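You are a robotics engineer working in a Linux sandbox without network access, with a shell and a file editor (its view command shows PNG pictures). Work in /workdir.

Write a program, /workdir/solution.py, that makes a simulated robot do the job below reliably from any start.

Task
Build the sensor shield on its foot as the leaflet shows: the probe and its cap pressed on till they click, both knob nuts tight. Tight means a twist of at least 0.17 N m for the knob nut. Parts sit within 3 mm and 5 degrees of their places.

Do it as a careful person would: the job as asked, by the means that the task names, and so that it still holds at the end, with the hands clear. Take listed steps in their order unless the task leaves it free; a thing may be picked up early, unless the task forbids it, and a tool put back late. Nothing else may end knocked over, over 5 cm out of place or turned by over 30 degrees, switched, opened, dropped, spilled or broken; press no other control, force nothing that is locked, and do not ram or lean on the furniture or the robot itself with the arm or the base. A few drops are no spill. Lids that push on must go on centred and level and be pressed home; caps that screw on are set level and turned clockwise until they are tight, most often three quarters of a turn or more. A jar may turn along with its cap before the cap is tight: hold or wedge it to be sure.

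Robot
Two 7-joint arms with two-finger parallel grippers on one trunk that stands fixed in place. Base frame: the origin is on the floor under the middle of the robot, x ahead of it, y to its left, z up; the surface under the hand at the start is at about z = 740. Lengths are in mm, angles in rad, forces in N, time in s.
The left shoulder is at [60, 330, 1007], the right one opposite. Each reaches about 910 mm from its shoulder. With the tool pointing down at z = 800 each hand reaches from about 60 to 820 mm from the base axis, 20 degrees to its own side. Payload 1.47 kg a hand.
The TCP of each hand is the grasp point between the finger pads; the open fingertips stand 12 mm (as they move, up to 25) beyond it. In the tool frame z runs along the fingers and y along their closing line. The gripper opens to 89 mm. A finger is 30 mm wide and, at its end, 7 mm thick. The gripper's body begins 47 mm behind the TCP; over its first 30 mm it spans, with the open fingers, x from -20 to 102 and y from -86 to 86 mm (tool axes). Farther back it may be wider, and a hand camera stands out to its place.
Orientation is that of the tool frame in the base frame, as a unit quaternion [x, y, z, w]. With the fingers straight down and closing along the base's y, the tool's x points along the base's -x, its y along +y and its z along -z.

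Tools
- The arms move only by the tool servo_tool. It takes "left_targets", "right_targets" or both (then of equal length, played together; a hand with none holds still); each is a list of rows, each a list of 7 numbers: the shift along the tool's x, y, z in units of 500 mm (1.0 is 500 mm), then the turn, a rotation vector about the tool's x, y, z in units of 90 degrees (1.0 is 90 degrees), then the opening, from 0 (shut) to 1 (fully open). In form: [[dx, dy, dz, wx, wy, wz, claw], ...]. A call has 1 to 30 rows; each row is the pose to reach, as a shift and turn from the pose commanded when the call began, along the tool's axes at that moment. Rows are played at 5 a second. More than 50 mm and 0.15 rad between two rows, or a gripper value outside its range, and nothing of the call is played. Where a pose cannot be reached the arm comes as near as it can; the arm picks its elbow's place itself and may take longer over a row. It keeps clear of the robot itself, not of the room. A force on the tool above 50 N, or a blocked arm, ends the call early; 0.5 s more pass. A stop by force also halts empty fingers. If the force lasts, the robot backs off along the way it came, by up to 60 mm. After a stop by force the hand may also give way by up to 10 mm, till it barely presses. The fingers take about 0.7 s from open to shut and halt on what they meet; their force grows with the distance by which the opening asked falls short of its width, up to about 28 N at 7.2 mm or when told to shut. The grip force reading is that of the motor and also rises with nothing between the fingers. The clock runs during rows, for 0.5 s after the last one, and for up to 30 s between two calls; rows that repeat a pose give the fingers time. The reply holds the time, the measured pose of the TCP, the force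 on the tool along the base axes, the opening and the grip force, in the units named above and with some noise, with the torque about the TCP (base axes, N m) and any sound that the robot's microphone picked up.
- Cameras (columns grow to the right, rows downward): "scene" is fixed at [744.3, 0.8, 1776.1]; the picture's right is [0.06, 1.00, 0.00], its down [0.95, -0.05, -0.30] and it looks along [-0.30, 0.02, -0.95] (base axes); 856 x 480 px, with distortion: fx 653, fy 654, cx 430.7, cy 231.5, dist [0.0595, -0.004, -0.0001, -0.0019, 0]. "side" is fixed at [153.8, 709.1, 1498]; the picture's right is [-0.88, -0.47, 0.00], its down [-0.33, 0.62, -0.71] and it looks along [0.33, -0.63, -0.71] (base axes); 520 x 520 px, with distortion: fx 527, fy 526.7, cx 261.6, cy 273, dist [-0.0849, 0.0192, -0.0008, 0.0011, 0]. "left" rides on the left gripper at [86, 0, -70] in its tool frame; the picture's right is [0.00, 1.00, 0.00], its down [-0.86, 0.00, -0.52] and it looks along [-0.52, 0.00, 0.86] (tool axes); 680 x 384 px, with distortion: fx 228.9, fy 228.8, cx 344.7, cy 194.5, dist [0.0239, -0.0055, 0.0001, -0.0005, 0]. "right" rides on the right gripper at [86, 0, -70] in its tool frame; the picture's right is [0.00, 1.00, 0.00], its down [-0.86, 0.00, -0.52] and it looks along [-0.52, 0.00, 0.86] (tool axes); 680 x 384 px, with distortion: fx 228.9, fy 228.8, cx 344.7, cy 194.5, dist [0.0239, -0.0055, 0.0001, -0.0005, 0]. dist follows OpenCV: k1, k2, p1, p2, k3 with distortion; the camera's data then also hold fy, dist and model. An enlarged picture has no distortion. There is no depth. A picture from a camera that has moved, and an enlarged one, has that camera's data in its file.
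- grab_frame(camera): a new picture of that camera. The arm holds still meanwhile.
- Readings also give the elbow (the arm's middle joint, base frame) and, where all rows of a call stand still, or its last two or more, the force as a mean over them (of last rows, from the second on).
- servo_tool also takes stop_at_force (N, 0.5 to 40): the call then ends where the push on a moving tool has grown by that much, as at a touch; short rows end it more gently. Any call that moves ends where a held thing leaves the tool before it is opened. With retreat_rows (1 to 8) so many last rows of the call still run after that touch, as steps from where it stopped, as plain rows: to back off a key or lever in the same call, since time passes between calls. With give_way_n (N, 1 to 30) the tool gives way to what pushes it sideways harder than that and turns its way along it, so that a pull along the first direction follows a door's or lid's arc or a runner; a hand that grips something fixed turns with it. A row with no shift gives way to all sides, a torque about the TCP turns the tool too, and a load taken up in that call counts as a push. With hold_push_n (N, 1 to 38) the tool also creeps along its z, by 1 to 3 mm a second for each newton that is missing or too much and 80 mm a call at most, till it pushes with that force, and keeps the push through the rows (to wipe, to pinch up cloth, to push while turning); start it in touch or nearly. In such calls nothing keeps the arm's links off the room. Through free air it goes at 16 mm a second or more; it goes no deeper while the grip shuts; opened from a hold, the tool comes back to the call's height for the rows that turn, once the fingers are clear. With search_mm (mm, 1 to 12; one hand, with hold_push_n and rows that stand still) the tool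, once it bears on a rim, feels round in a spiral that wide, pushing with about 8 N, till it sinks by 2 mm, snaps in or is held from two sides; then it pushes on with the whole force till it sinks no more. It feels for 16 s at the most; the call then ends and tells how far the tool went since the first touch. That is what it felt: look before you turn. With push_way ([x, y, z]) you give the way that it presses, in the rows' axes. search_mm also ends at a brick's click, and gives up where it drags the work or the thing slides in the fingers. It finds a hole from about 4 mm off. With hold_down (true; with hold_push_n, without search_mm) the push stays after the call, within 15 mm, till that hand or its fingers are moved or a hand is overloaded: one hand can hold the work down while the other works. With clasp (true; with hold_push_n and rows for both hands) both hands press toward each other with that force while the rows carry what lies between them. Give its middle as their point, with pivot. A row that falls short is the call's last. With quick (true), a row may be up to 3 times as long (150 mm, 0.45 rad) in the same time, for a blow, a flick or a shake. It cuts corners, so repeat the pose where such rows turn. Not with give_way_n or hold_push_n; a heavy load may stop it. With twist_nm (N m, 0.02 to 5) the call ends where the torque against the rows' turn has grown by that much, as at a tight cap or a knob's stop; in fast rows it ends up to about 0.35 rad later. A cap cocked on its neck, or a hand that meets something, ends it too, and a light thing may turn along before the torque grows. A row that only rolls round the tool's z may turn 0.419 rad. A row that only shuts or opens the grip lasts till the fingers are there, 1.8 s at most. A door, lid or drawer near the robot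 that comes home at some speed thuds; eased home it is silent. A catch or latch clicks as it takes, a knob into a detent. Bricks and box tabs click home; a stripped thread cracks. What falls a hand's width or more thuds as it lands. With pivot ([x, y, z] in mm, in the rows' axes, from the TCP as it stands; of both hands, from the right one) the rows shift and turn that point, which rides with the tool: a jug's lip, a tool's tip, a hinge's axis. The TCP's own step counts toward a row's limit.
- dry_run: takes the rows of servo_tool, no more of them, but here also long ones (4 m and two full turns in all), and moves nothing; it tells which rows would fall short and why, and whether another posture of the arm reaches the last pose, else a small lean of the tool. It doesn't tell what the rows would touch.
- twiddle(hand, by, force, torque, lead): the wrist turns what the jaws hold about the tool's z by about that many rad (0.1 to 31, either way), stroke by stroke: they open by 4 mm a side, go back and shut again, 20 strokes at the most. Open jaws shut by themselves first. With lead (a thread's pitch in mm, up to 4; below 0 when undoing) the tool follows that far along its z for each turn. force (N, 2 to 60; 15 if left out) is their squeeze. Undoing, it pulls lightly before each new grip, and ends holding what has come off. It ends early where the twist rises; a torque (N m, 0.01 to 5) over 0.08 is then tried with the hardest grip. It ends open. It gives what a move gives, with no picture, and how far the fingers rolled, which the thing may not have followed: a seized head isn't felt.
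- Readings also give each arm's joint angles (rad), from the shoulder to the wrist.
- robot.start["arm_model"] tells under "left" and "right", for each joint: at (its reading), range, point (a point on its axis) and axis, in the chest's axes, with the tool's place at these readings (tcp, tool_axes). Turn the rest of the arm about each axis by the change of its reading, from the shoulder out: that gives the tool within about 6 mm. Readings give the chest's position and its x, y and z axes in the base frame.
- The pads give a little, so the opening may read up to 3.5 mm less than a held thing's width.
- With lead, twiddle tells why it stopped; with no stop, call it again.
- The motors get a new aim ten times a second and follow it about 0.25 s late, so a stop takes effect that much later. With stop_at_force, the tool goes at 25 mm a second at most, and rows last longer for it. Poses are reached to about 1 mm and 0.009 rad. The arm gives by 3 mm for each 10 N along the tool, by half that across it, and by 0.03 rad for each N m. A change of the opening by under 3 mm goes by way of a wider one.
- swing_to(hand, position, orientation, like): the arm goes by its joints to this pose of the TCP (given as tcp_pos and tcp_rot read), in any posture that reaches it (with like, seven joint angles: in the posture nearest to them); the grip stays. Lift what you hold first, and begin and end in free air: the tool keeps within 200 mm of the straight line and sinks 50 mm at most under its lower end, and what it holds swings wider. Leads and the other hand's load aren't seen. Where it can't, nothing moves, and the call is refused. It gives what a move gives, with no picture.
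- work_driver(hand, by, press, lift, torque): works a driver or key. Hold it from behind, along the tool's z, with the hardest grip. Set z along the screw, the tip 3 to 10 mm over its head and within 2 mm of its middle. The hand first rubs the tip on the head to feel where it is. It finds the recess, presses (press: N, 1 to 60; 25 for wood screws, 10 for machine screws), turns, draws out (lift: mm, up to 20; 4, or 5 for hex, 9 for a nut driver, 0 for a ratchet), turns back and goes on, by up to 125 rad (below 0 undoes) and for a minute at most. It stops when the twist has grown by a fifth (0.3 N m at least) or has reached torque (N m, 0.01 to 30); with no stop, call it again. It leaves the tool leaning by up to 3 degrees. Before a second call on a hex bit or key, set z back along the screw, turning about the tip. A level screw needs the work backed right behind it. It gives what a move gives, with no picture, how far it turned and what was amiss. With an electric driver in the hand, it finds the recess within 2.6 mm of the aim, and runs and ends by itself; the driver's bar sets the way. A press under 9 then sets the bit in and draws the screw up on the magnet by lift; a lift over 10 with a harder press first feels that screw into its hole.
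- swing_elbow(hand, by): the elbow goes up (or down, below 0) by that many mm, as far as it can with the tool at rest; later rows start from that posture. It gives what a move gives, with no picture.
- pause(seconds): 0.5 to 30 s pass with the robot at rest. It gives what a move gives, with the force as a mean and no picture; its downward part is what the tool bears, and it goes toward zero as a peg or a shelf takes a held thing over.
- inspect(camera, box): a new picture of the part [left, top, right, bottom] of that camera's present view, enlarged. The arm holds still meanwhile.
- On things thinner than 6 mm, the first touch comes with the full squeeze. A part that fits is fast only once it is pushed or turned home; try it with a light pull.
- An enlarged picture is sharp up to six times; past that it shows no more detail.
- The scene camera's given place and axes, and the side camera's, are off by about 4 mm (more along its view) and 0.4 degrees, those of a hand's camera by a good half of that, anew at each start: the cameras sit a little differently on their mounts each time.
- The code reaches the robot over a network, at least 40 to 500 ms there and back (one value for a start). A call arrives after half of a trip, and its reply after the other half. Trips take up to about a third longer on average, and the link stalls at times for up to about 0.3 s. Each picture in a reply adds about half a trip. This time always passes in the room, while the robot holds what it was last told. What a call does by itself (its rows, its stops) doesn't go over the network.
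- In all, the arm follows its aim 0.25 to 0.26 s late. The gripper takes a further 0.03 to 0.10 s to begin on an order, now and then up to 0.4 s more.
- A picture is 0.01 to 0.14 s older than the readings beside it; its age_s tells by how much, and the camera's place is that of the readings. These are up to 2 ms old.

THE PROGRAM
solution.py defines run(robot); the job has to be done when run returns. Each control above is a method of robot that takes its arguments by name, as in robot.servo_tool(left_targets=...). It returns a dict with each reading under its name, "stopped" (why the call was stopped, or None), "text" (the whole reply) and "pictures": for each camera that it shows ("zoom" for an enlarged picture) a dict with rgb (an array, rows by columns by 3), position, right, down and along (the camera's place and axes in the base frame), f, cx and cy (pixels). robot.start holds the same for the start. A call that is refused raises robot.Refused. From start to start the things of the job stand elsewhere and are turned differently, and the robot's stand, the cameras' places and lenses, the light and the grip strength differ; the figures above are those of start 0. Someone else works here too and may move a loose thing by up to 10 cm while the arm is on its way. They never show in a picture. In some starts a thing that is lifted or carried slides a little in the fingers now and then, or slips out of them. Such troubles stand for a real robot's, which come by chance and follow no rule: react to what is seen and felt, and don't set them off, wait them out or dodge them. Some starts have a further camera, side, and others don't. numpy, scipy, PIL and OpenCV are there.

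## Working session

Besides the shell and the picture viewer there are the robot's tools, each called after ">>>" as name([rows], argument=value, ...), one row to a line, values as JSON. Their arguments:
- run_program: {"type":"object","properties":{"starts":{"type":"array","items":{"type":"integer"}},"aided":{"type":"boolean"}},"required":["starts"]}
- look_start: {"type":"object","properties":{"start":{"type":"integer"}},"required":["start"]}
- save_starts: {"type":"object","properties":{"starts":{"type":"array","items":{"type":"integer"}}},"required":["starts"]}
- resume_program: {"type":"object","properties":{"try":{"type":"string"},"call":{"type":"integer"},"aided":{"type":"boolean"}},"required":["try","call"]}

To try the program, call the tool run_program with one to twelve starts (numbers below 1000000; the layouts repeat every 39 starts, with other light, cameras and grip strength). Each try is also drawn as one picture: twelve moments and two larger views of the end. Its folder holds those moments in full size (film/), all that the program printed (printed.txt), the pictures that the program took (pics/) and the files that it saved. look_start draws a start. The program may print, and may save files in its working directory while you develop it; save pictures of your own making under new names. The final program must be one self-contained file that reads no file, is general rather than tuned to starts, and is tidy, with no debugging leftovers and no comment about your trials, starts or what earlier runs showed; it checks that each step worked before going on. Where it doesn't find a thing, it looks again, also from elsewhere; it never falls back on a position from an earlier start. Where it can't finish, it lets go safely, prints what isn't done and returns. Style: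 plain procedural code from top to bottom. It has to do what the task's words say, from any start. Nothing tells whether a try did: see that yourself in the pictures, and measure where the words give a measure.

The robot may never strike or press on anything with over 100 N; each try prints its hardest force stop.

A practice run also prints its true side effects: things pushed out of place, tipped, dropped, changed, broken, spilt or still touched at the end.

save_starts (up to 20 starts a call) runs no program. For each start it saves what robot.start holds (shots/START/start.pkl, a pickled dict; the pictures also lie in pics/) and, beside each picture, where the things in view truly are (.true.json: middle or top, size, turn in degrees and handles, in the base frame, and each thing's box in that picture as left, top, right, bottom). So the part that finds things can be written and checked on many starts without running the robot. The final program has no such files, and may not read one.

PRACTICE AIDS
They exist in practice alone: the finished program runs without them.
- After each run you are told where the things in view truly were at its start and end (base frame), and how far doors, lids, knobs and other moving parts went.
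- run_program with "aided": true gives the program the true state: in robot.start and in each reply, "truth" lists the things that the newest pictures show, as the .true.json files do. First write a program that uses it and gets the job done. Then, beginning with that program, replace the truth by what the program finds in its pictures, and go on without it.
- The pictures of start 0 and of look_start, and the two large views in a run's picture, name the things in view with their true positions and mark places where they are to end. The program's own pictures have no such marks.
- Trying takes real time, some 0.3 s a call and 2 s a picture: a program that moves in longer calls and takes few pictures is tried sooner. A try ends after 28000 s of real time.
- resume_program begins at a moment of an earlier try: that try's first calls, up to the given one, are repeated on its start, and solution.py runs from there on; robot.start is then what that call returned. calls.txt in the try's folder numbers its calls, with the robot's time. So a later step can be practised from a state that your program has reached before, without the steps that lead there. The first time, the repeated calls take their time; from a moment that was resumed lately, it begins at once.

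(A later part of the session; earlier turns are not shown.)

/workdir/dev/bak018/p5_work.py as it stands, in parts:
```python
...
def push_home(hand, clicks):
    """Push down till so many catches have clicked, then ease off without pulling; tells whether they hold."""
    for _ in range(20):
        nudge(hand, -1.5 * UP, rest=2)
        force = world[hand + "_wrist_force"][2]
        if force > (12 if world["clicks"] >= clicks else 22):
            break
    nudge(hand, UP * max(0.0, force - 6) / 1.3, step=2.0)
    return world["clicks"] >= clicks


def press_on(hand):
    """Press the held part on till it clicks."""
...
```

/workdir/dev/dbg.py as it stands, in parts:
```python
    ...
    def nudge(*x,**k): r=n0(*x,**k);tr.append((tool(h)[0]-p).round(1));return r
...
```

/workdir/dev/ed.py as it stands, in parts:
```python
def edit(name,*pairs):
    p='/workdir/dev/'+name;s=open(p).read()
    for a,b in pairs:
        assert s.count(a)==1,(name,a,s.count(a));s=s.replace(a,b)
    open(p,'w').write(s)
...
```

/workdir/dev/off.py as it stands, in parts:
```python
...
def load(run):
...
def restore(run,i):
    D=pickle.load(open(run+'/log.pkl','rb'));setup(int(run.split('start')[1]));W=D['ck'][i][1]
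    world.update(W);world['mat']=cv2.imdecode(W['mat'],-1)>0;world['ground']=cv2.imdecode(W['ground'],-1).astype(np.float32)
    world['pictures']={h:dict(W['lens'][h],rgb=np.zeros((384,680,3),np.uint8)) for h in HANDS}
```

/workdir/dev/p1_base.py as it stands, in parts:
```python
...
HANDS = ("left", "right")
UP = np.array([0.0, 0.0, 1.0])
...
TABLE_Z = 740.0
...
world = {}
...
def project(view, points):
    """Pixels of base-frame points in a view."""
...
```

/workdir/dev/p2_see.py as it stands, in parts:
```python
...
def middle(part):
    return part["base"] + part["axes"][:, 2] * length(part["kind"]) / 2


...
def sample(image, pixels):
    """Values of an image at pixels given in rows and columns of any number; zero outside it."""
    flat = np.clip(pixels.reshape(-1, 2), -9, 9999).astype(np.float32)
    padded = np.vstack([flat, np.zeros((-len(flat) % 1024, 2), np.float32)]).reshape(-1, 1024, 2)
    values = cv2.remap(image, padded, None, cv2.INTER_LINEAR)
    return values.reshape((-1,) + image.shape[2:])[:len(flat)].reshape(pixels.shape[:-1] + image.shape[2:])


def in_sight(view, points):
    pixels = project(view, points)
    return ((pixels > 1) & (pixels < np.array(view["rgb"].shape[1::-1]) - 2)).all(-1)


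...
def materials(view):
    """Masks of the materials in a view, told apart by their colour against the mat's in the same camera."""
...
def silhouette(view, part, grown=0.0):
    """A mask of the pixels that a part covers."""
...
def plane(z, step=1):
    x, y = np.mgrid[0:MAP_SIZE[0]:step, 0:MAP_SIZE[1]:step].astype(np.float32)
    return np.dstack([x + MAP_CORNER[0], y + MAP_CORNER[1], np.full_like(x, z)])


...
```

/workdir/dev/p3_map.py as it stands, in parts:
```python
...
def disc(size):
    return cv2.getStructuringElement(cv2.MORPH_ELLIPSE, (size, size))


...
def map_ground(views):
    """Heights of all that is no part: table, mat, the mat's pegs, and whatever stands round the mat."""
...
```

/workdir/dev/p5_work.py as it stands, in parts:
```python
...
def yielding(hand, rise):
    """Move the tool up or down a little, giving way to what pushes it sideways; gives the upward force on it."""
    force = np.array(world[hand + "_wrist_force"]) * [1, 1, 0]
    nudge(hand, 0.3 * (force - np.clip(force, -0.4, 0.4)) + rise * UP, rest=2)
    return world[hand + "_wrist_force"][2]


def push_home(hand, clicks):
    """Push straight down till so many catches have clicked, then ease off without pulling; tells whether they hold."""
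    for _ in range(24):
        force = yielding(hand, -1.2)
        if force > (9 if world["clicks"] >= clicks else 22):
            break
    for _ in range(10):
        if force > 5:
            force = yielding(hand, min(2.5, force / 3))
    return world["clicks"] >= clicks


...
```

```bash
cd /workdir; cat dev/x5.py; ls runs | tail -30; for s in 7 8 13; do echo == $s; grep -E "^(yielding|push_home|feel_down|press_on|line_up)|heard" runs/019_start$s/o.txt | cut -c1-190 | head -48; done
```

```text
_press_on=press_on
_POP=True
def press_on(hand):
    _press_on(hand)
    if world[hand]['held']['kind']!='cap' or not _POP or int(world['robot'].start['right_tcp_pos'][0]*10)%2: return
    say('POP EXPERIMENT',tool(hand)[0]);p0=world[hand]['aim'][0].copy()
    for _ in range(12):
        if yielding(hand,-1.5)>14: break
    side=tool(hand)[1][:,1];n=0
    while world['clicks']>=2 and n<14:
        nudge(hand,side*0.7,rest=2);n+=1;say('  side',n,world[hand+'_wrist_force'],world[hand+'_torque'],tool(hand)[0].round(1))
    nudge(hand,-side*0.7*n,rest=2)
    say('POPPED',world['clicks'],'h',height_over(hand))
    if world['clicks']>=2: return
    if push_home(hand,2): say('RESNAP A');return
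    for name,up in (('B',8),('C',14),('D',30)):
        nudge(hand,(up-height_over(hand))*UP+UP*3,step=3);say('lifted',height_over(hand),world['clicks'],world[hand+'_wrist_force'])
        look_at(hand,world['built'][0]['base']+30*UP,30)
        if feel_down(hand) and push_home(hand,2): say('RESNAP',name);return
    say('NO RESNAP')
def _run(robot):
    begin(robot)
    try:
        with_retries(get_bearings)
        do_step(0);do_step(1)
        with_retries(keep_cap_home)
    except Trouble as t: print('Stopped',t)
    for h in HANDS: free_hand(h);park(h)
    print('clicks',world['clicks'])
017_start1
017_start18
017_start2
017_start37
017_start5
017_start7
018_start1
018_start10
018_start11
018_start16
018_start17
018_start18
018_start2
018_start24
018_start37
018_start5
018_start6
018_start7
019_start12
019_start13
019_start15
019_start19
019_start20
019_start22
019_start23
019_start25
019_start5
019_start7
019_start8
019_start9
== 7
line_up t130 c47 v18 right probe [ 326.2 -108.6  763.5] 0.40 way [ 0  0  0 10] -> press yaw -75 tilt 0 cost 1.6
feel_down t156 c67 v21 True h 2.0 F [-0.2, -0.1, 0.4]
yielding t157 c68 v21 -1.2 F [-2.2, -0.3, 2.0] T [-0.02, 0.06, 0.02] [529.9 169.2 804.3]
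yielding t158 c69 v21 -1.2 F [-1.8, -0.4, 3.3] T [0.0, 0.07, 0.01] [529.9 169.2 804.2]
   > yielding<push_home<press_on [159.3, 70] [529.6 169.1 803.1] F [-1.8, -1.2, 3.6] T [0.07, -0.03, 0.03] w 16.0  {'heard': 'snap'}
yielding t159 c70 v21 -1.2 F [-1.8, -1.2, 3.6] T [0.07, -0.03, 0.03] [529.6 169.1 803.1]
yielding t160 c71 v21 -1.2 F [-1.9, -1.6, 4.6] T [-0.01, 0.0, 0.05] [529.6 169.1 803. ]
yielding t162 c72 v21 -1.2 F [-0.5, 0.7, 4.4] T [0.02, 0.0, -0.03] [529.6 169.  803. ]
yielding t163 c73 v21 -1.2 F [-0.3, -0.1, 6.7] T [-0.03, 0.03, 0.0] [529.6 169.  803. ]
yielding t164 c74 v21 -1.2 F [-1.5, -1.2, 6.9] T [-0.06, 0.05, 0.04] [529.6 169.  803. ]
yielding t166 c75 v21 -1.2 F [-2.1, -1.8, 9.0] T [-0.05, 0.09, 0.0] [529.6 169.  803. ]
yielding t167 c76 v21 -1.2 F [-0.7, -0.5, 10.1] T [-0.01, 0.07, -0.01] [529.6 169.  803. ]
yielding t168 c77 v21 2.5 F [0.8, 0.5, 7.3] T [-0.02, 0.03, 0.03] [529.5 169.  803. ]
yielding t169 c78 v21 2.4 F [0.3, 0.9, 4.0] T [0.03, -0.05, 0.0] [529.5 169.  803. ]
push_home t169 c78 v21 True clicks 1 F [0.3, 0.9, 4.0] z [529.47 169.03 803.01]
press_on t169 c78 v21 off [ 0.1 -0.7 -0.2] F [0.3, 0.9, 4.0] w 16.0
line_up t177 c85 v23 right cap [392.3 231.  765. ] 0.50 way [255   0   0  10] -> press yaw -120 tilt 0 cost 1.2
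feel_down t206 c106 v26 True h 3.5 F [-2.5, -2.7, 4.5]
   > yielding<push_home<press_on [206.7, 107] [529.2 170.1 831.8] F [-0.5, -3.8, 0.8] T [-0.07, -0.01, 0.01] w 18.3  {'heard': 'snap'}
yielding t207 c107 v26 -1.2 F [-0.5, -3.8, 0.8] T [-0.07, -0.01, 0.01] [529.2 170.1 831.8]
yielding t208 c108 v26 -1.2 F [-1.5, -1.6, 3.6] T [-0.04, -0.01, 0.03] [529.1 170.1 831.8]
yielding t209 c109 v26 -1.2 F [0.6, -0.3, 3.5] T [-0.02, -0.05, -0.02] [529.1 170.  831.7]
yielding t210 c110 v26 -1.2 F [-0.2, -1.1, 4.4] T [0.02, -0.09, 0.01] [529.1 169.9 831.6]
yielding t212 c111 v26 -1.2 F [0.5, 0.3, 6.2] T [0.04, -0.09, -0.01] [529.  169.8 831.6]
yielding t213 c112 v26 -1.2 F [0.4, 1.0, 7.9] T [0.01, -0.03, 0.0] [528.9 169.7 831.5]
yielding t214 c113 v26 -1.2 F [-1.0, -0.7, 8.7] T [-0.01, -0.04, 0.0] [528.9 169.7 831.5]
yielding t215 c114 v26 -1.2 F [-1.7, -0.9, 10.3] T [0.03, -0.02, 0.0] [528.9 169.8 831.4]
yielding t217 c115 v26 2.5 F [-0.8, -0.3, 8.3] T [0.06, -0.03, 0.02] [528.9 169.7 831.4]
yielding t218 c116 v26 2.5 F [1.2, 1.2, 3.0] T [0.1, -0.1, 0.02] [528.8 169.6 831.3]
push_home t218 c116 v26 True clicks 2 F [1.2, 1.2, 3.0] z [528.8  169.59 831.34]
press_on t218 c116 v26 off [-0.  -0.4 -1.2] F [1.2, 1.2, 3.0] w 18.3
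== 8
line_up t141 c48 v18 right probe [481.5 -59.2 774.5] 0.46 way [315   0   0  10] -> press yaw -60 tilt 0 cost 1.3
   > feel_down<press_on<press_on [174.3, 70] [530.6  70.1 802.9] F [0.5, 0.4, 1.2] T [0.01, -0.05, -0.01] w 15.8 row 5: it sank and bears again, or is held from two sides {'went': [0.4, -0.6
feel_down t174 c70 v21 True h -0.5 F [0.5, 0.4, 1.2]
yielding t176 c71 v21 -1.2 F [-0.4, -0.1, 1.8] T [-0.07, 0.01, 0.05] [530.6  70.1 802.9]
yielding t177 c72 v21 -1.2 F [-0.6, -0.9, 3.7] T [-0.04, 0.06, 0.0] [530.6  70.1 802.9]
yielding t179 c73 v21 -1.2 F [-1.6, -1.2, 6.4] T [-0.06, 0.02, 0.0] [530.7  70.1 802.9]
yielding t180 c74 v21 -1.2 F [-1.8, -2.7, 7.4] T [-0.09, 0.12, 0.0] [530.7  70.2 802.9]
yielding t181 c75 v21 -1.2 F [-2.1, -0.8, 8.8] T [-0.07, 0.09, 0.03] [530.6  70.1 802.9]
yielding t183 c76 v21 -1.2 F [-2.7, -1.3, 11.5] T [-0.06, 0.11, 0.05] [530.7  70.1 802.9]
yielding t184 c77 v21 2.5 F [0.9, 0.9, 6.6] T [-0.02, 0.08, -0.01] [530.6  70.1 802.9]
yielding t186 c78 v21 2.2 F [3.4, 1.9, 4.4] T [0.01, 0.03, 0.0] [530.6  70.1 802.9]
push_home t186 c78 v21 True clicks 1 F [3.4, 1.9, 4.4] z [530.55  70.09 802.91]
press_on t186 c78 v21 off [ 0.9 -0.7 -0.5] F [3.4, 1.9, 4.4] w 15.8
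line_up t195 c85 v23 right cap [ 378.3 -140.   765. ] 0.52 way [315   0   0  10] -> press yaw -105 tilt 0 cost 1.3
feel_down t225 c104 v26 True h 1.2 F [0.1, -0.8, 0.4]
yielding t226 c105 v26 -1.2 F [-0.1, -0.5, 4.2] T [-0.02, 0.0, 0.02] [530.3  71.5 829.1]
yielding t228 c106 v26 -1.2 F [0.1, -0.4, 5.2] T [-0.05, 0.0, 0.0] [530.6  71.7 829. ]
yielding t229 c107 v26 -1.2 F [0.4, -1.9, 5.6] T [-0.03, 0.01, 0.02] [530.6  71.7 829. ]
yielding t230 c108 v26 -1.2 F [-0.7, -1.8, 7.4] T [-0.07, 0.0, -0.01] [530.7  71.8 828.9]
yielding t232 c109 v26 -1.2 F [-1.2, -0.3, 8.4] T [-0.06, 0.05, -0.03] [530.8  71.7 828.9]
   > yielding<push_home<press_on [233.4, 110] [530.7  71.4 828.2] F [-0.9, -2.0, 8.7] T [-0.08, 0.09, 0.03] w 18.9  {'heard': 'snap'}
yielding t233 c110 v26 -1.2 F [-0.9, -2.0, 8.7] T [-0.08, 0.09, 0.03] [530.7  71.4 828.2]
yielding t235 c111 v26 -1.2 F [-1.8, -1.7, 10.8] T [-0.07, 0.09, 0.0] [530.6  71.3 828.3]
yielding t236 c112 v26 2.5 F [1.7, -0.2, 6.4] T [0.04, 0.0, 0.03] [530.5  71.3 828.3]
yielding t238 c113 v26 2.1 F [0.5, 0.4, 4.7] T [0.06, -0.06, 0.04] [530.6  71.3 828.3]
push_home t238 c113 v26 True clicks 2 F [0.5, 0.4, 4.7] z [530.63  71.25 828.29]
press_on t238 c113 v26 off [ 0.7 -0.2  0.3] F [0.5, 0.4, 4.7] w 18.9
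== 13
line_up t211 c78 v30 right probe [438.9 -49.2 774.5] 0.49 way [315   0   0  10] -> press yaw -75 tilt 0 cost 1.3
feel_down t240 c101 v33 True h 2.6 F [-0.1, 0.2, 0.3]
yielding t242 c102 v33 -1.2 F [2.7, 1.2, -0.9] T [0.03, -0.09, -0.01] [529.3  69.5 805.7]
yielding t243 c103 v33 -1.2 F [-0.1, 0.5, 1.5] T [-0.01, 0.0, 0.02] [529.3  69.6 805.1]
   > yielding<push_home<press_on [244.2, 104] [529.8  69.6 804.1] F [0.4, -0.5, 3.1] T [0.01, 0.02, 0.0] w 15.9  {'heard': 'snap'}
yielding t244 c104 v33 -1.2 F [0.4, -0.5, 3.1] T [0.01, 0.02, 0.0] [529.8  69.6 804.1]
yielding t246 c105 v33 -1.2 F [-1.0, -0.5, 4.1] T [0.01, 0.05, 0.04] [529.8  69.6 804.1]
yielding t247 c106 v33 -1.2 F [1.2, -1.2, 5.9] T [-0.08, 0.11, -0.05] [529.8  69.6 804.1]
yielding t248 c107 v33 -1.2 F [-0.8, -0.9, 8.0] T [-0.04, 0.12, 0.0] [529.8  69.6 804.1]
yielding t249 c108 v33 -1.2 F [-3.5, -3.3, 11.0] T [-0.09, 0.11, 0.03] [529.9  69.7 804.1]
yielding t251 c109 v33 2.5 F [5.1, 4.1, 2.5] T [0.01, 0.08, 0.04] [529.7  69.5 804.1]
push_home t251 c109 v33 True clicks 1 F [5.1, 4.1, 2.5] z [529.68  69.51 804.1 ]
press_on t251 c109 v33 off [ 0.7 -0.9 -0.1] F [5.1, 4.1, 2.5] w 15.9
line_up t261 c116 v35 right cap [ 330.2 -156.1  754. ] 0.50 way [165   0   0  10] -> press yaw 105 tilt 0 cost 1.5
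feel_down t290 c136 v38 True h 0.7 F [0.2, -0.2, -0.2]
yielding t291 c137 v38 -1.2 F [1.4, 2.9, 2.3] T [0.05, -0.06, 0.02] [528.9  69.2 832.7]
yielding t293 c138 v38 -1.2 F [-1.0, 1.4, 3.5] T [0.04, 0.06, -0.01] [529.2  69.2 832.6]
yielding t294 c139 v38 -1.2 F [-0.6, 0.6, 4.4] T [-0.02, -0.01, 0.0] [529.3  69.3 832.6]
yielding t295 c140 v38 -1.2 F [-0.1, -1.2, 7.3] T [-0.04, 0.04, 0.01] [529.4  69.6 832.5]
yielding t296 c141 v38 -1.2 F [-1.0, -0.7, 8.0] T [-0.01, 0.08, 0.0] [529.9  69.9 832.5]
   > yielding<push_home<press_on [297.8, 142] [529.6  69.7 831.6] F [-2.1, -2.6, 10.3] T [-0.1, 0.17, -0.01] w 18.8  {'heard': 'snap'}
yielding t298 c142 v38 -1.2 F [-2.1, -2.6, 10.3] T [-0.1, 0.17, -0.01] [529.6  69.7 831.6]
yielding t299 c143 v38 2.5 F [-0.2, 2.3, 4.6] T [0.01, 0.01, 0.0] [529.5  69.5 831.5]
push_home t299 c143 v38 True clicks 2 F [-0.2, 2.3, 4.6] z [529.52  69.53 831.52]
press_on t299 c143 v38 off [ 0.1 -0.3 -0.5] F [-0.2, 2.3, 4.6] w 18.8
yielding t300 c144 v38 -1.5 F [-2.5, -0.6, 9.3] T [-0.08, 0.14, -0.01] [529.6  69.6 831.5]
yielding t302 c145 v38 -1.5 F [-1.0, -0.2, 9.2] T [-0.04, 0.07, -0.04] [529.6  69.6 831.5]
yielding t303 c146 v38 -1.5 F [-1.0, -1.7, 9.8] T [-0.05, 0.03, 0.01] [529.6  69.6 831.4]
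yielding t304 c147 v38 -1.5 F [-3.0, -2.7, 12.5] T [-0.02, 0.09, -0.07] [529.6  69.7 831.4]
yielding t306 c148 v38 -1.5 F [0.0, 0.3, 12.4] T [-0.02, 0.02, -0.07] [529.4  69.4 831.3]
yielding t307 c149 v38 -1.5 F [0.0, -0.6, 16.1] T [-0.03, 0.06, 0.01] [529.4  69.4 831.3]
   > press_on<put<do_step [313.6, 154] [527.9  68.5 830.4] F [3.0, 2.3, 11.9] T [0.13, -0.14, 0.0] w 18.4  {'heard': 'pop'}
yielding t316 c156 v38 -1.2 F [-0.1, -1.1, 13.6] T [-0.11, 0.07, 0.02] [529.1  69.9 830.4]
yielding t317 c157 v38 -1.2 F [-0.8, -1.6, 16.7] T [-0.07, 0.11, 0.02] [529.2  69.8 830.3]
yielding t319 c158 v38 -1.2 F [-2.4, -2.9, 18.6] T [-0.07, 0.11, 0.02] [529.5  69.8 830.3]
yielding t320 c159 v38 -1.2 F [-1.0, -2.3, 18.9] T [-0.1, 0.12, 0.03] [529.4  69.7 830.3]
yielding t321 c160 v38 -1.2 F [-1.4, -1.8, 20.3] T [-0.08, 0.15, 0.01] [529.5  69.7 830.2]
yielding t323 c161 v38 -1.2 F [-1.6, -1.0, 21.7] T [-0.04, 0.12, -0.03] [529.6  69.5 829.9]
yielding t324 c162 v38 -1.2 F [-2.3, -0.5, 22.0] T [0.03, 0.08, 0.01] [529.4  69.  829.8]
yielding t325 c163 v38 -1.2 F [-1.2, 0.5, 20.8] T [0.03, 0.03, -0.04] [528.9  68.9 827.7]
yielding t327 c164 v38 -1.2 F [-0.3, -0.6, 21.5] T [0.02, 0.0, -0.01] [528.9  68.8 825.8]
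yielding t328 c165 v38 -1.2 F [0.3, 0.5, 21.4] T [-0.02, 0.02, -0.01] [528.8  68.8 825.6]
yielding t329 c166 v38 -1.2 F [-0.4, 1.2, 23.4] T [0.08, 0.05, -0.01] [528.8  68.4 825.5]
yielding t331 c167 v38 2.5 F [0.7, 1.1, 20.8] T [0.04, -0.01, -0.03] [528.7  68.4 825.6]
yielding t332 c168 v38 2.5 F [1.2, 1.1, 18.4] T [0.02, 0.01, 0.01] [528.7  68.6 825.6]
yielding t333 c169 v38 2.5 F [0.2, 1.0, 12.5] T [0.01, -0.05, 0.02] [528.7  68.7 825.6]
yielding t334 c170 v38 2.5 F [1.6, 0.7, 12.9] T [0.06, -0.1, 0.0] [528.6  68.7 825.6]
yielding t336 c171 v38 2.5 F [1.8, 2.1, 10.5] T [0.08, -0.07, 0.01] [528.5  68.6 825.7]
```

```bash
cd /workdir; cat > /tmp/e1.py <<'EOF'
exec(open('/workdir/dev/ed.py').read())
edit('p5_work',
('''    """Move the tool up or down a little, giving way to what pushes it sideways; gives the upward force on it."""
    force = np.array(world[hand + "_wrist_force"]) * [1, 1, 0]
    nudge(hand, 0.3 * (force - np.clip(force, -0.4, 0.4)) + rise * UP, rest=2)
    return world[hand + "_wrist_force"][2]
''','''    """Move the tool up or down a little, and give way to what pushes it sideways; gives the upward force on it."""
    for shift in (rise, 0.0, 0.0, 0.0):
        force = np.array(world[hand + "_wrist_force"]) * [1, 1, 0]
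        if shift or np.linalg.norm(force) > 2.0:
            nudge(hand, 0.3 * (force - np.clip(force, -0.4, 0.4)) + shift * UP, rest=2)
    return world[hand + "_wrist_force"][2]
'''),
('''    for _ in range(24):
        force = yielding(hand, -1.2)
        if force > (9 if world["clicks"] >= clicks else 22):
            break
    for _ in range(10):
        if force > 5:
            force = yielding(hand, min(2.5, force / 3))
''','''    force = world[hand + "_wrist_force"][2]
    for _ in range(28):
        if force < (3 if world["clicks"] >= clicks else 20):
            force = yielding(hand, -1.0)
    for _ in range(16):
        if force > 5:
            force = yielding(hand, 1.2)
'''))
EOF
cat dev/ed.py; python /tmp/e1.py; cat dev/t14.py; cat dev/t_plan.py
```

```text
def edit(name,*pairs):
    p='/workdir/dev/'+name;s=open(p).read()
    for a,b in pairs:
        assert s.count(a)==1,(name,a,s.count(a));s=s.replace(a,b)
    open(p,'w').write(s)
def between(name,a,b):
    s=open('/workdir/dev/'+name).read();i=s.index(a);return s[i:s.index(b,i+1)] if b else s[i:]
exec(open('/workdir/dev/off.py').read())
ims=[]
for a in sys.argv[1:]:
    run,xy=a.split(':');xy=np.array(eval(xy),float);V=load('runs/'+run);restore('runs/'+run,0)
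    sv=[v for v in V if v['tag']=='overview']
    P=np.r_[xy,750]
    v=min((v for v in sv if in_sight(v,P[None])[0]),key=lambda v:np.linalg.norm(project(v,P)-[v['cx'],v['cy']]))
    g=np.mgrid[-70:70:.44,-70:70:.44].transpose(1,2,0)[:315,:315];pts=np.dstack([xy[0]-g[...,0],xy[1]-g[...,1],np.full(g.shape[:2],748.)])
    im=sample(v['rgb'],project(v,pts))[...,::-1].copy()
    H=world['ground'].copy()
    for p in world['parts']+world['built']: paint(H,p)
    h=H[cells(pts)];hm=cv2.applyColorMap(np.clip((h-735)*2.6,0,255).astype(np.uint8),cv2.COLORMAP_TURBO)
    cv2.putText(im,a[4:],(3,14),0,.45,(0,255,255),1);ims.append(np.vstack([im,hm]))
ims+=[ims[0]*0]*(-len(ims)%4)
cv2.imwrite('m.png',np.vstack([np.hstack(ims[i:i+4]) for i in range(0,len(ims),4)]))
exec(open('/workdir/dev/off.py').read())
def P(p): return f"{p['kind']}{'' if upright(p) else 'L%.0f'%bearing(p['axes'][:,2])} {middle(p)[:2].round()}"
def simulate(verbose):
    world['failed']=[];bad=[];nrel=0;worst=0
    for name,goals in steps(world['built'][0]):
        for hop in range(5):
            t=time.time();c=[p for p in world['parts'] if p['kind']==goals[0]['kind']];m=next_move(c,goals)
            if not m:
                bad.append((name,[P(p) for p in c]));world['parts']=[p for p in world['parts'] if not c or p is not c[0]];world['built'].append(goals[0]);break
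            pa=m['put axes'];worst=max(worst,m['total'])
            if verbose or m['total']>6 or m['goal']['how']=='rest':
                print(f"  {name}: {P(m['part'])} {m['hand']} way {np.array(m['way']).round()} bite {bite(m['held']):.0f} -> {m['goal']['how']} {P(m['goal'])} yaw {bearing(np.cross(pa[:,1],UP)):.0f} tilt {np.degrees(np.arctan2(pa[2,0],-pa[2,2])):.0f} short {m['put place'][2]-tool_pose(m['held'],m['goal'])[0][2]:.0f} cost {m['total']:.1f} {time.time()-t:.1f}s")
            world['parts']=[p for p in world['parts'] if p is not m['part']]
            h=m['hand'];world[h+'_joint angles']=m[h];world[h]['parked']=False;world[HANDS[1-HANDS.index(h)]]['parked']=True
            if m['goal']['how']=='rest': world['parts'].append({k:m['goal'][k] for k in('kind','base','axes','rating')});nrel+=1
            else: world['built'].append(m['goal']);break
    return bad,nrel
if __name__=='__main__':
  for run in sys.argv[2:]:
    V=load(run);sv=[v for v in V if v['tag']=='overview'][:6];world['built']=world['built'][:1];map_ground(sv);take_stock(sv)
    t=time.time();print(run,len(world['parts']));print(simulate(int(sys.argv[1])),f'{time.time()-t:.0f}s')Traceback (most recent call last):
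  File "/tmp/e1.py", line 2, in <module>
    edit('p5_work',
    ~~~~^^^^^^^^^^^
    ('''    """Move the tool up or down a little, giving way to what pushes it sideways; gives the upward force on it."""
    ^^^^^^^^^^^^^^^^^^^^^^^^^^^^^^^^^^^^^^^^^^^^^^^^^^^^^^^^^^^^^^^^^^^^^^^^^^^^^^^^^^^^^^^^^^^^^^^^^^^^^^^^^^^^^^^^^^^^^
    ...<23 lines>...
                force = yielding(hand, 1.2)
                ^^^^^^^^^^^^^^^^^^^^^^^^^^^
    '''))
    ^^^^^
  File "<string>", line 2, in edit
FileNotFoundError: [Errno 2] No such file or directory: '/workdir/dev/p5_work'
```

```bash
cd /workdir; sed -i "s/edit('p5_work',/edit('p5_work.py',/" /tmp/e1.py; python /tmp/e1.py; cat > dev/t15.py <<'EOF'
# ground map of runs: mosaic (ortho at table height) + height map
exec(open('/workdir/dev/off.py').read())
ims=[]
for run in sys.argv[1:]:
    V=load('runs/'+run);sv=[v for v in V if v['tag']=='overview'][:6];map_ground(sv)
    pts=plane(TABLE_Z,3);im=np.zeros(pts.shape[:2]+(3,),np.uint8);best=np.full(pts.shape[:2],1e9)
    for v in sv:
        px=project(v,pts);d=np.linalg.norm(px-[v['cx'],v['cy']],axis=-1)+1e9*~in_sight(v,pts);m=d<best;best[m]=d[m];im[m]=sample(v['rgb'],px)[m][...,::-1]
    hm=cv2.applyColorMap(np.clip((world['ground'][::3,::3]-735)*2.0,0,255).astype(np.uint8),cv2.COLORMAP_TURBO)
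    e=cv2.Canny((world['ground'][::3,::3]>780).astype(np.uint8)*255,50,100)>0;im[e]=(0,0,255)
    im=np.ascontiguousarray(im[::-1,::-1][40:320,20:520]);cv2.putText(im,run,(3,14),0,.5,(0,255,255),1);ims.append(im)
ims+=[ims[0]*0]*(-len(ims)%3)
cv2.imwrite('m.png',np.vstack([np.hstack(ims[i:i+3]) for i in range(0,len(ims),3)]))
EOF
time python dev/t15.py 019_start7 019_start8 019_start13 019_start9 019_start12 019_start15 019_start20 019_start22 018_start24
```

```text
real	4m28.700s
user	4m20.579s
sys	0m6.822s
```

View /workdir/m.png

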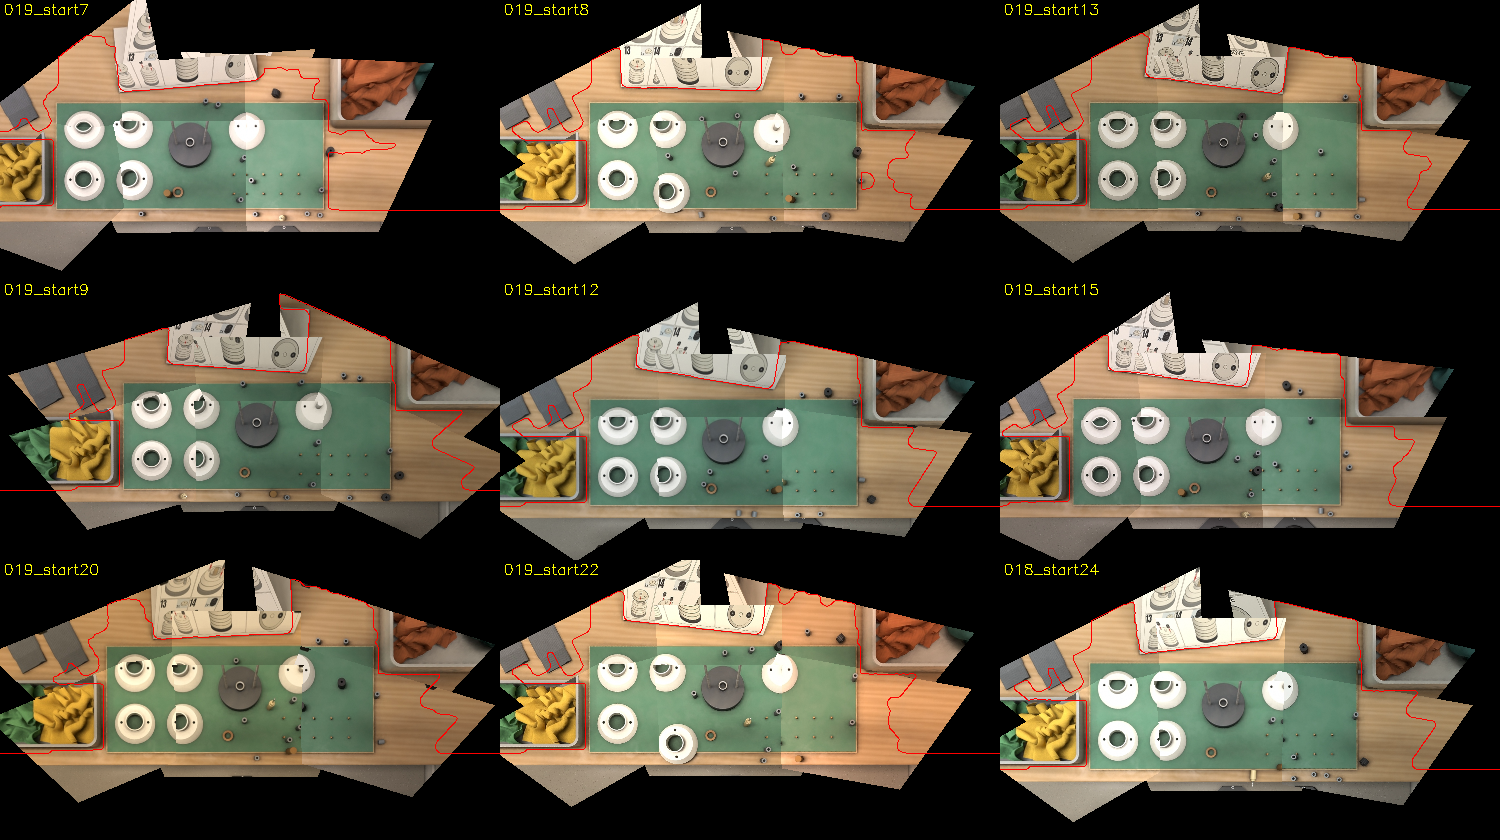

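```bash
cd /workdir; cat > dev/t16.py <<'EOF'
exec(open('/workdir/dev/off.py').read())
rows=[]
for a in sys.argv[1:]:
    run,idx=a.split(':');V=load('runs/'+run);sv=[v for v in V if v['tag']=='overview'][:6]
    for i in eval(idx+','):
        v=sv[i];M=materials(v);im=np.zeros_like(v['rgb'])
        for k,c in dict(mat=(0,160,0),wood=(60,120,200),beige=(150,255,255),brown=(0,40,120),grey=(128,128,128)).items(): im[M[k]>0]=c
        tone=np.log((cv2.GaussianBlur(v['rgb'].astype(np.float32),(0,0),1.2)+4)/world[v['hand']]['mat colour'])
        red,blue=tone[...,0]-tone[...,1]-.3,tone[...,2]-tone[...,1]-.18
        warm,pink=.66*red-.75*blue,.75*red+.66*blue
        cm=lambda x,l,h:cv2.applyColorMap(np.clip((x-l)/(h-l)*255,0,255).astype(np.uint8),cv2.COLORMAP_TURBO)
        rows.append(cv2.resize(np.hstack([v['rgb'][...,::-1],im,cm(warm,-.1,.6),cm(pink,-.4,.3)]),None,fx=.55,fy=.55))
        print(run,i,v['rgb'].shape,world[v['hand']]['mat colour'])
cv2.imwrite('m.png',np.vstack(rows))
EOF
python dev/t16.py 019_start7:0,1 019_start8:0,1
```

```text
019_start7 0 (385, 680, 3) [131. 167. 140.]
019_start7 1 (385, 680, 3) [131. 167. 140.]
019_start8 0 (385, 680, 3) [112.5 144.  114. ]
019_start8 1 (385, 680, 3) [112.5 144.  114. ]
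```

View /workdir/m.png

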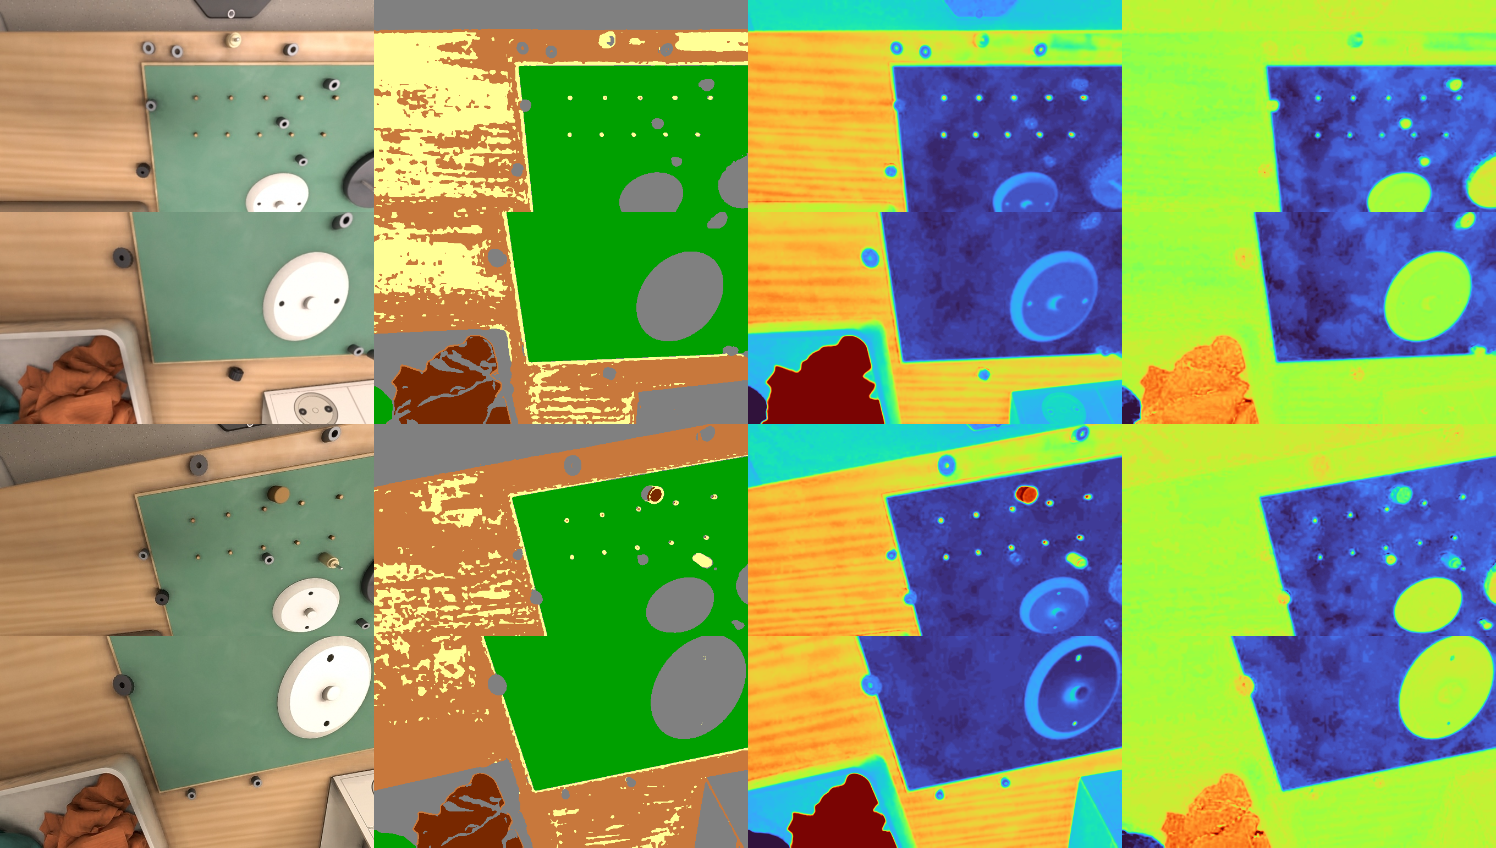

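```bash
cd /workdir; cat > dev/t17.py <<'EOF'
exec(open('/workdir/dev/off.py').read())
for run in sorted(glob.glob('runs/01[6-9]_*')):
    try: V=load(run)
    except Exception as e: print(run,e);continue
    restore(run,0);sv=[v for v in V if v['tag']=='overview'][:6];out=[]
    band=(cv2.dilate(world['mat'].astype(np.uint8),disc(61))>0)&~(cv2.dilate(world['mat'].astype(np.uint8),disc(21))>0)
    pts=plane(TABLE_Z)[band][::20]
    for h in HANDS:
        W=[];K={}
        for v in sv:
            if v['hand']!=h: continue
            tone=np.log((cv2.GaussianBlur(v['rgb'].astype(np.float32),(0,0),1.2)+4)/world[h]['mat colour'])
            red,blue=tone[...,0]-tone[...,1]-.3,tone[...,2]-tone[...,1]-.18
            wp=np.dstack([.66*red-.75*blue,.75*red+.66*blue]).astype(np.float32)
            W.append(sample(wp,project(v,pts[in_sight(v,pts)])))
            for p in world['parts']:
                if p['kind'] in('probe','cap','spacer') and in_sight(v,middle(p)[None])[0]:
                    m=silhouette(v,p,-1.5)
                    if m.any(): K.setdefault(p['kind'],[]).append(wp[m])
        W=np.vstack(W);out.append(f"{h[0]} wood w{np.percentile(W[:,0],[10,50,90])} p{np.percentile(W[:,1],[10,50,90])} "+' '.join(f"{k[:3]} {np.median(np.vstack(x),0)}" for k,x in sorted(K.items())))
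    print(run[5:],' | '.join(out[1:]))
EOF
time python dev/t17.py 2>&1 | cut -c1-170
```

```text
Traceback (most recent call last):
  File "/workdir/dev/t17.py", line 5, in <module>
    restore(run,0);sv=[v for v in V if v['tag']=='overview'][:6];out=[]
    ~~~~~~~^^^^^^^
  File "<string>", line 31, in restore
IndexError: list index out of range
real	0m0.550s
user	0m0.583s
sys	0m0.061s
```

```bash
cd /workdir; sed -i 's/    try: V=load(run)/    try: V=load(run);restore(run,0)/' dev/t17.py; time python dev/t17.py 2>&1 | cut -c1-170
```

```text
runs/016_start1 list index out of range
016_start14 r wood w[0.2  0.34 0.38] p[-0.03 -0.01  0.01] spa [0.01 0.01]
016_start2 r wood w[0.21 0.35 0.38] p[-0.03 -0.01  0.01] spa [-0.01  0.01]
016_start3 r wood w[0.21 0.34 0.38] p[-0.03 -0.01  0.01] spa [-0.01  0.01]
016_start37 r wood w[0.24 0.34 0.37] p[-0.04 -0.03 -0.01] cap [ 0.5  -0.21] pro [ 0.25 -0.17] spa [-0.01 -0.01]
016_start4 r wood w[0.23 0.34 0.38] p[-0.04 -0.02  0.  ] spa [-0.01  0.  ]
017_start1 r wood w[0.17 0.35 0.38] p[-0.03 -0.01  0.02] spa [0.   0.02]
017_start18 r wood w[0.18 0.34 0.38] p[-0.03 -0.02  0.01] pro [ 0.21 -0.09] spa [-0.02  0.01]
017_start2 r wood w[0.22 0.35 0.38] p[-0.03 -0.01  0.01] spa [-0.01  0.01]
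017_start37 r wood w[0.23 0.33 0.36] p[-0.04 -0.02 -0.  ] cap [ 0.49 -0.21] pro [ 0.24 -0.16] spa [-0.01 -0.  ]
017_start5 r wood w[0.18 0.34 0.37] p[-0.03 -0.01  0.01] cap [ 0.5  -0.19] pro [ 0.25 -0.2 ] spa [-0.    0.01]
017_start7 r wood w[0.2  0.33 0.37] p[-0.06 -0.03 -0.01] pro [ 0.21 -0.1 ] spa [-0.   -0.02]
018_start1 r wood w[0.17 0.35 0.38] p[-0.03 -0.01  0.01] spa [-0.    0.01]
018_start10 r wood w[0.08 0.33 0.37] p[-0.04 -0.02  0.01] cap [ 0.5  -0.12] pro [ 0.24 -0.14] spa [-0.01  0.01]
018_start11 r wood w[0.27 0.34 0.37] p[-0.05 -0.03 -0.01] cap [ 0.51 -0.11] pro [ 0.29 -0.09] spa [-0.02 -0.01]
018_start16 r wood w[0.2  0.34 0.37] p[-0.03 -0.02  0.01] spa [-0.01  0.  ]
018_start17 r wood w[0.13 0.33 0.37] p[-0.03 -0.02  0.01] spa [0.01 0.02]
018_start18 r wood w[0.2  0.34 0.38] p[-0.03 -0.02  0.01] spa [-0.01  0.01]
018_start2 r wood w[0.22 0.35 0.38] p[-0.03 -0.01  0.  ] spa [-0.01  0.01]
018_start24 r wood w[0.21 0.35 0.39] p[-0.03 -0.01  0.01] cap [ 0.52 -0.1 ] spa [-0.01  0.01]
018_start37 r wood w[0.24 0.34 0.37] p[-0.04 -0.03 -0.01] cap [ 0.5 -0.2] pro [ 0.25 -0.17] spa [-0.01 -0.01]
018_start5 r wood w[0.19 0.33 0.37] p[-0.03 -0.01  0.01] cap [ 0.5  -0.19] pro [ 0.25 -0.21] spa [-0.    0.01]
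018_start6 r wood w[0.19 0.34 0.37] p[-0.04 -0.02  0.  ] spa [-0.01  0.  ]
018_start7 r wood w[0.2  0.33 0.37] p[-0.06 -0.04 -0.02] pro [ 0.19 -0.11] spa [-0.01 -0.02]
019_start12 r wood w[0.18 0.34 0.37] p[-0.03 -0.02  0.01] cap [ 0.51 -0.12] pro [ 0.24 -0.13] spa [0.   0.01]
019_start13 r wood w[0.22 0.35 0.38] p[-0.04 -0.02  0.  ] cap [ 0.52 -0.09] pro [ 0.26 -0.18] spa [-0.01  0.01]
019_start15 r wood w[0.19 0.34 0.38] p[-0.04 -0.02  0.  ] pro [ 0.38 -0.11] spa [-0.01  0.  ]
019_start19 r wood w[0.17 0.34 0.37] p[-0.04 -0.02  0.  ] spa [ 0. -0.]
019_start20 r wood w[0.24 0.35 0.39] p[-0.04 -0.02 -0.  ] cap [ 0.52 -0.11] pro [ 0.27 -0.21] spa [-0.01  0.01]
019_start22 r wood w[0.22 0.34 0.38] p[-0.05 -0.03 -0.01] cap [ 0.51 -0.11] spa [ 0.   -0.01]
019_start23 r wood w[0.21 0.34 0.38] p[-0.03 -0.02  0.01] spa [-0.01 -0.01]
019_start25 r wood w[0.22 0.34 0.37] p[-0.03 -0.01  0.01] cap [ 0.51 -0.2 ] spa [-0.01 -0.  ]
019_start5 r wood w[0.18 0.33 0.37] p[-0.03 -0.01  0.01] cap [ 0.5 -0.2] pro [ 0.26 -0.19] spa [-0.    0.01]
019_start7 r wood w[0.2  0.33 0.37] p[-0.06 -0.04 -0.02] pro [ 0.2 -0.1] spa [-0.   -0.02]
019_start8 r wood w[0.19 0.34 0.37] p[-0.05 -0.03 -0.  ] cap [ 0.51 -0.12] pro [ 0.26 -0.2 ] spa [ 0.01 -0.  ]
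019_start9 r wood w[0.26 0.36 0.39] p[-0.01 -0.    0.02] cap [ 0.53 -0.05] spa [-0.01  0.02]
real	0m13.294s
user	0m11.824s
sys	0m1.146s
```

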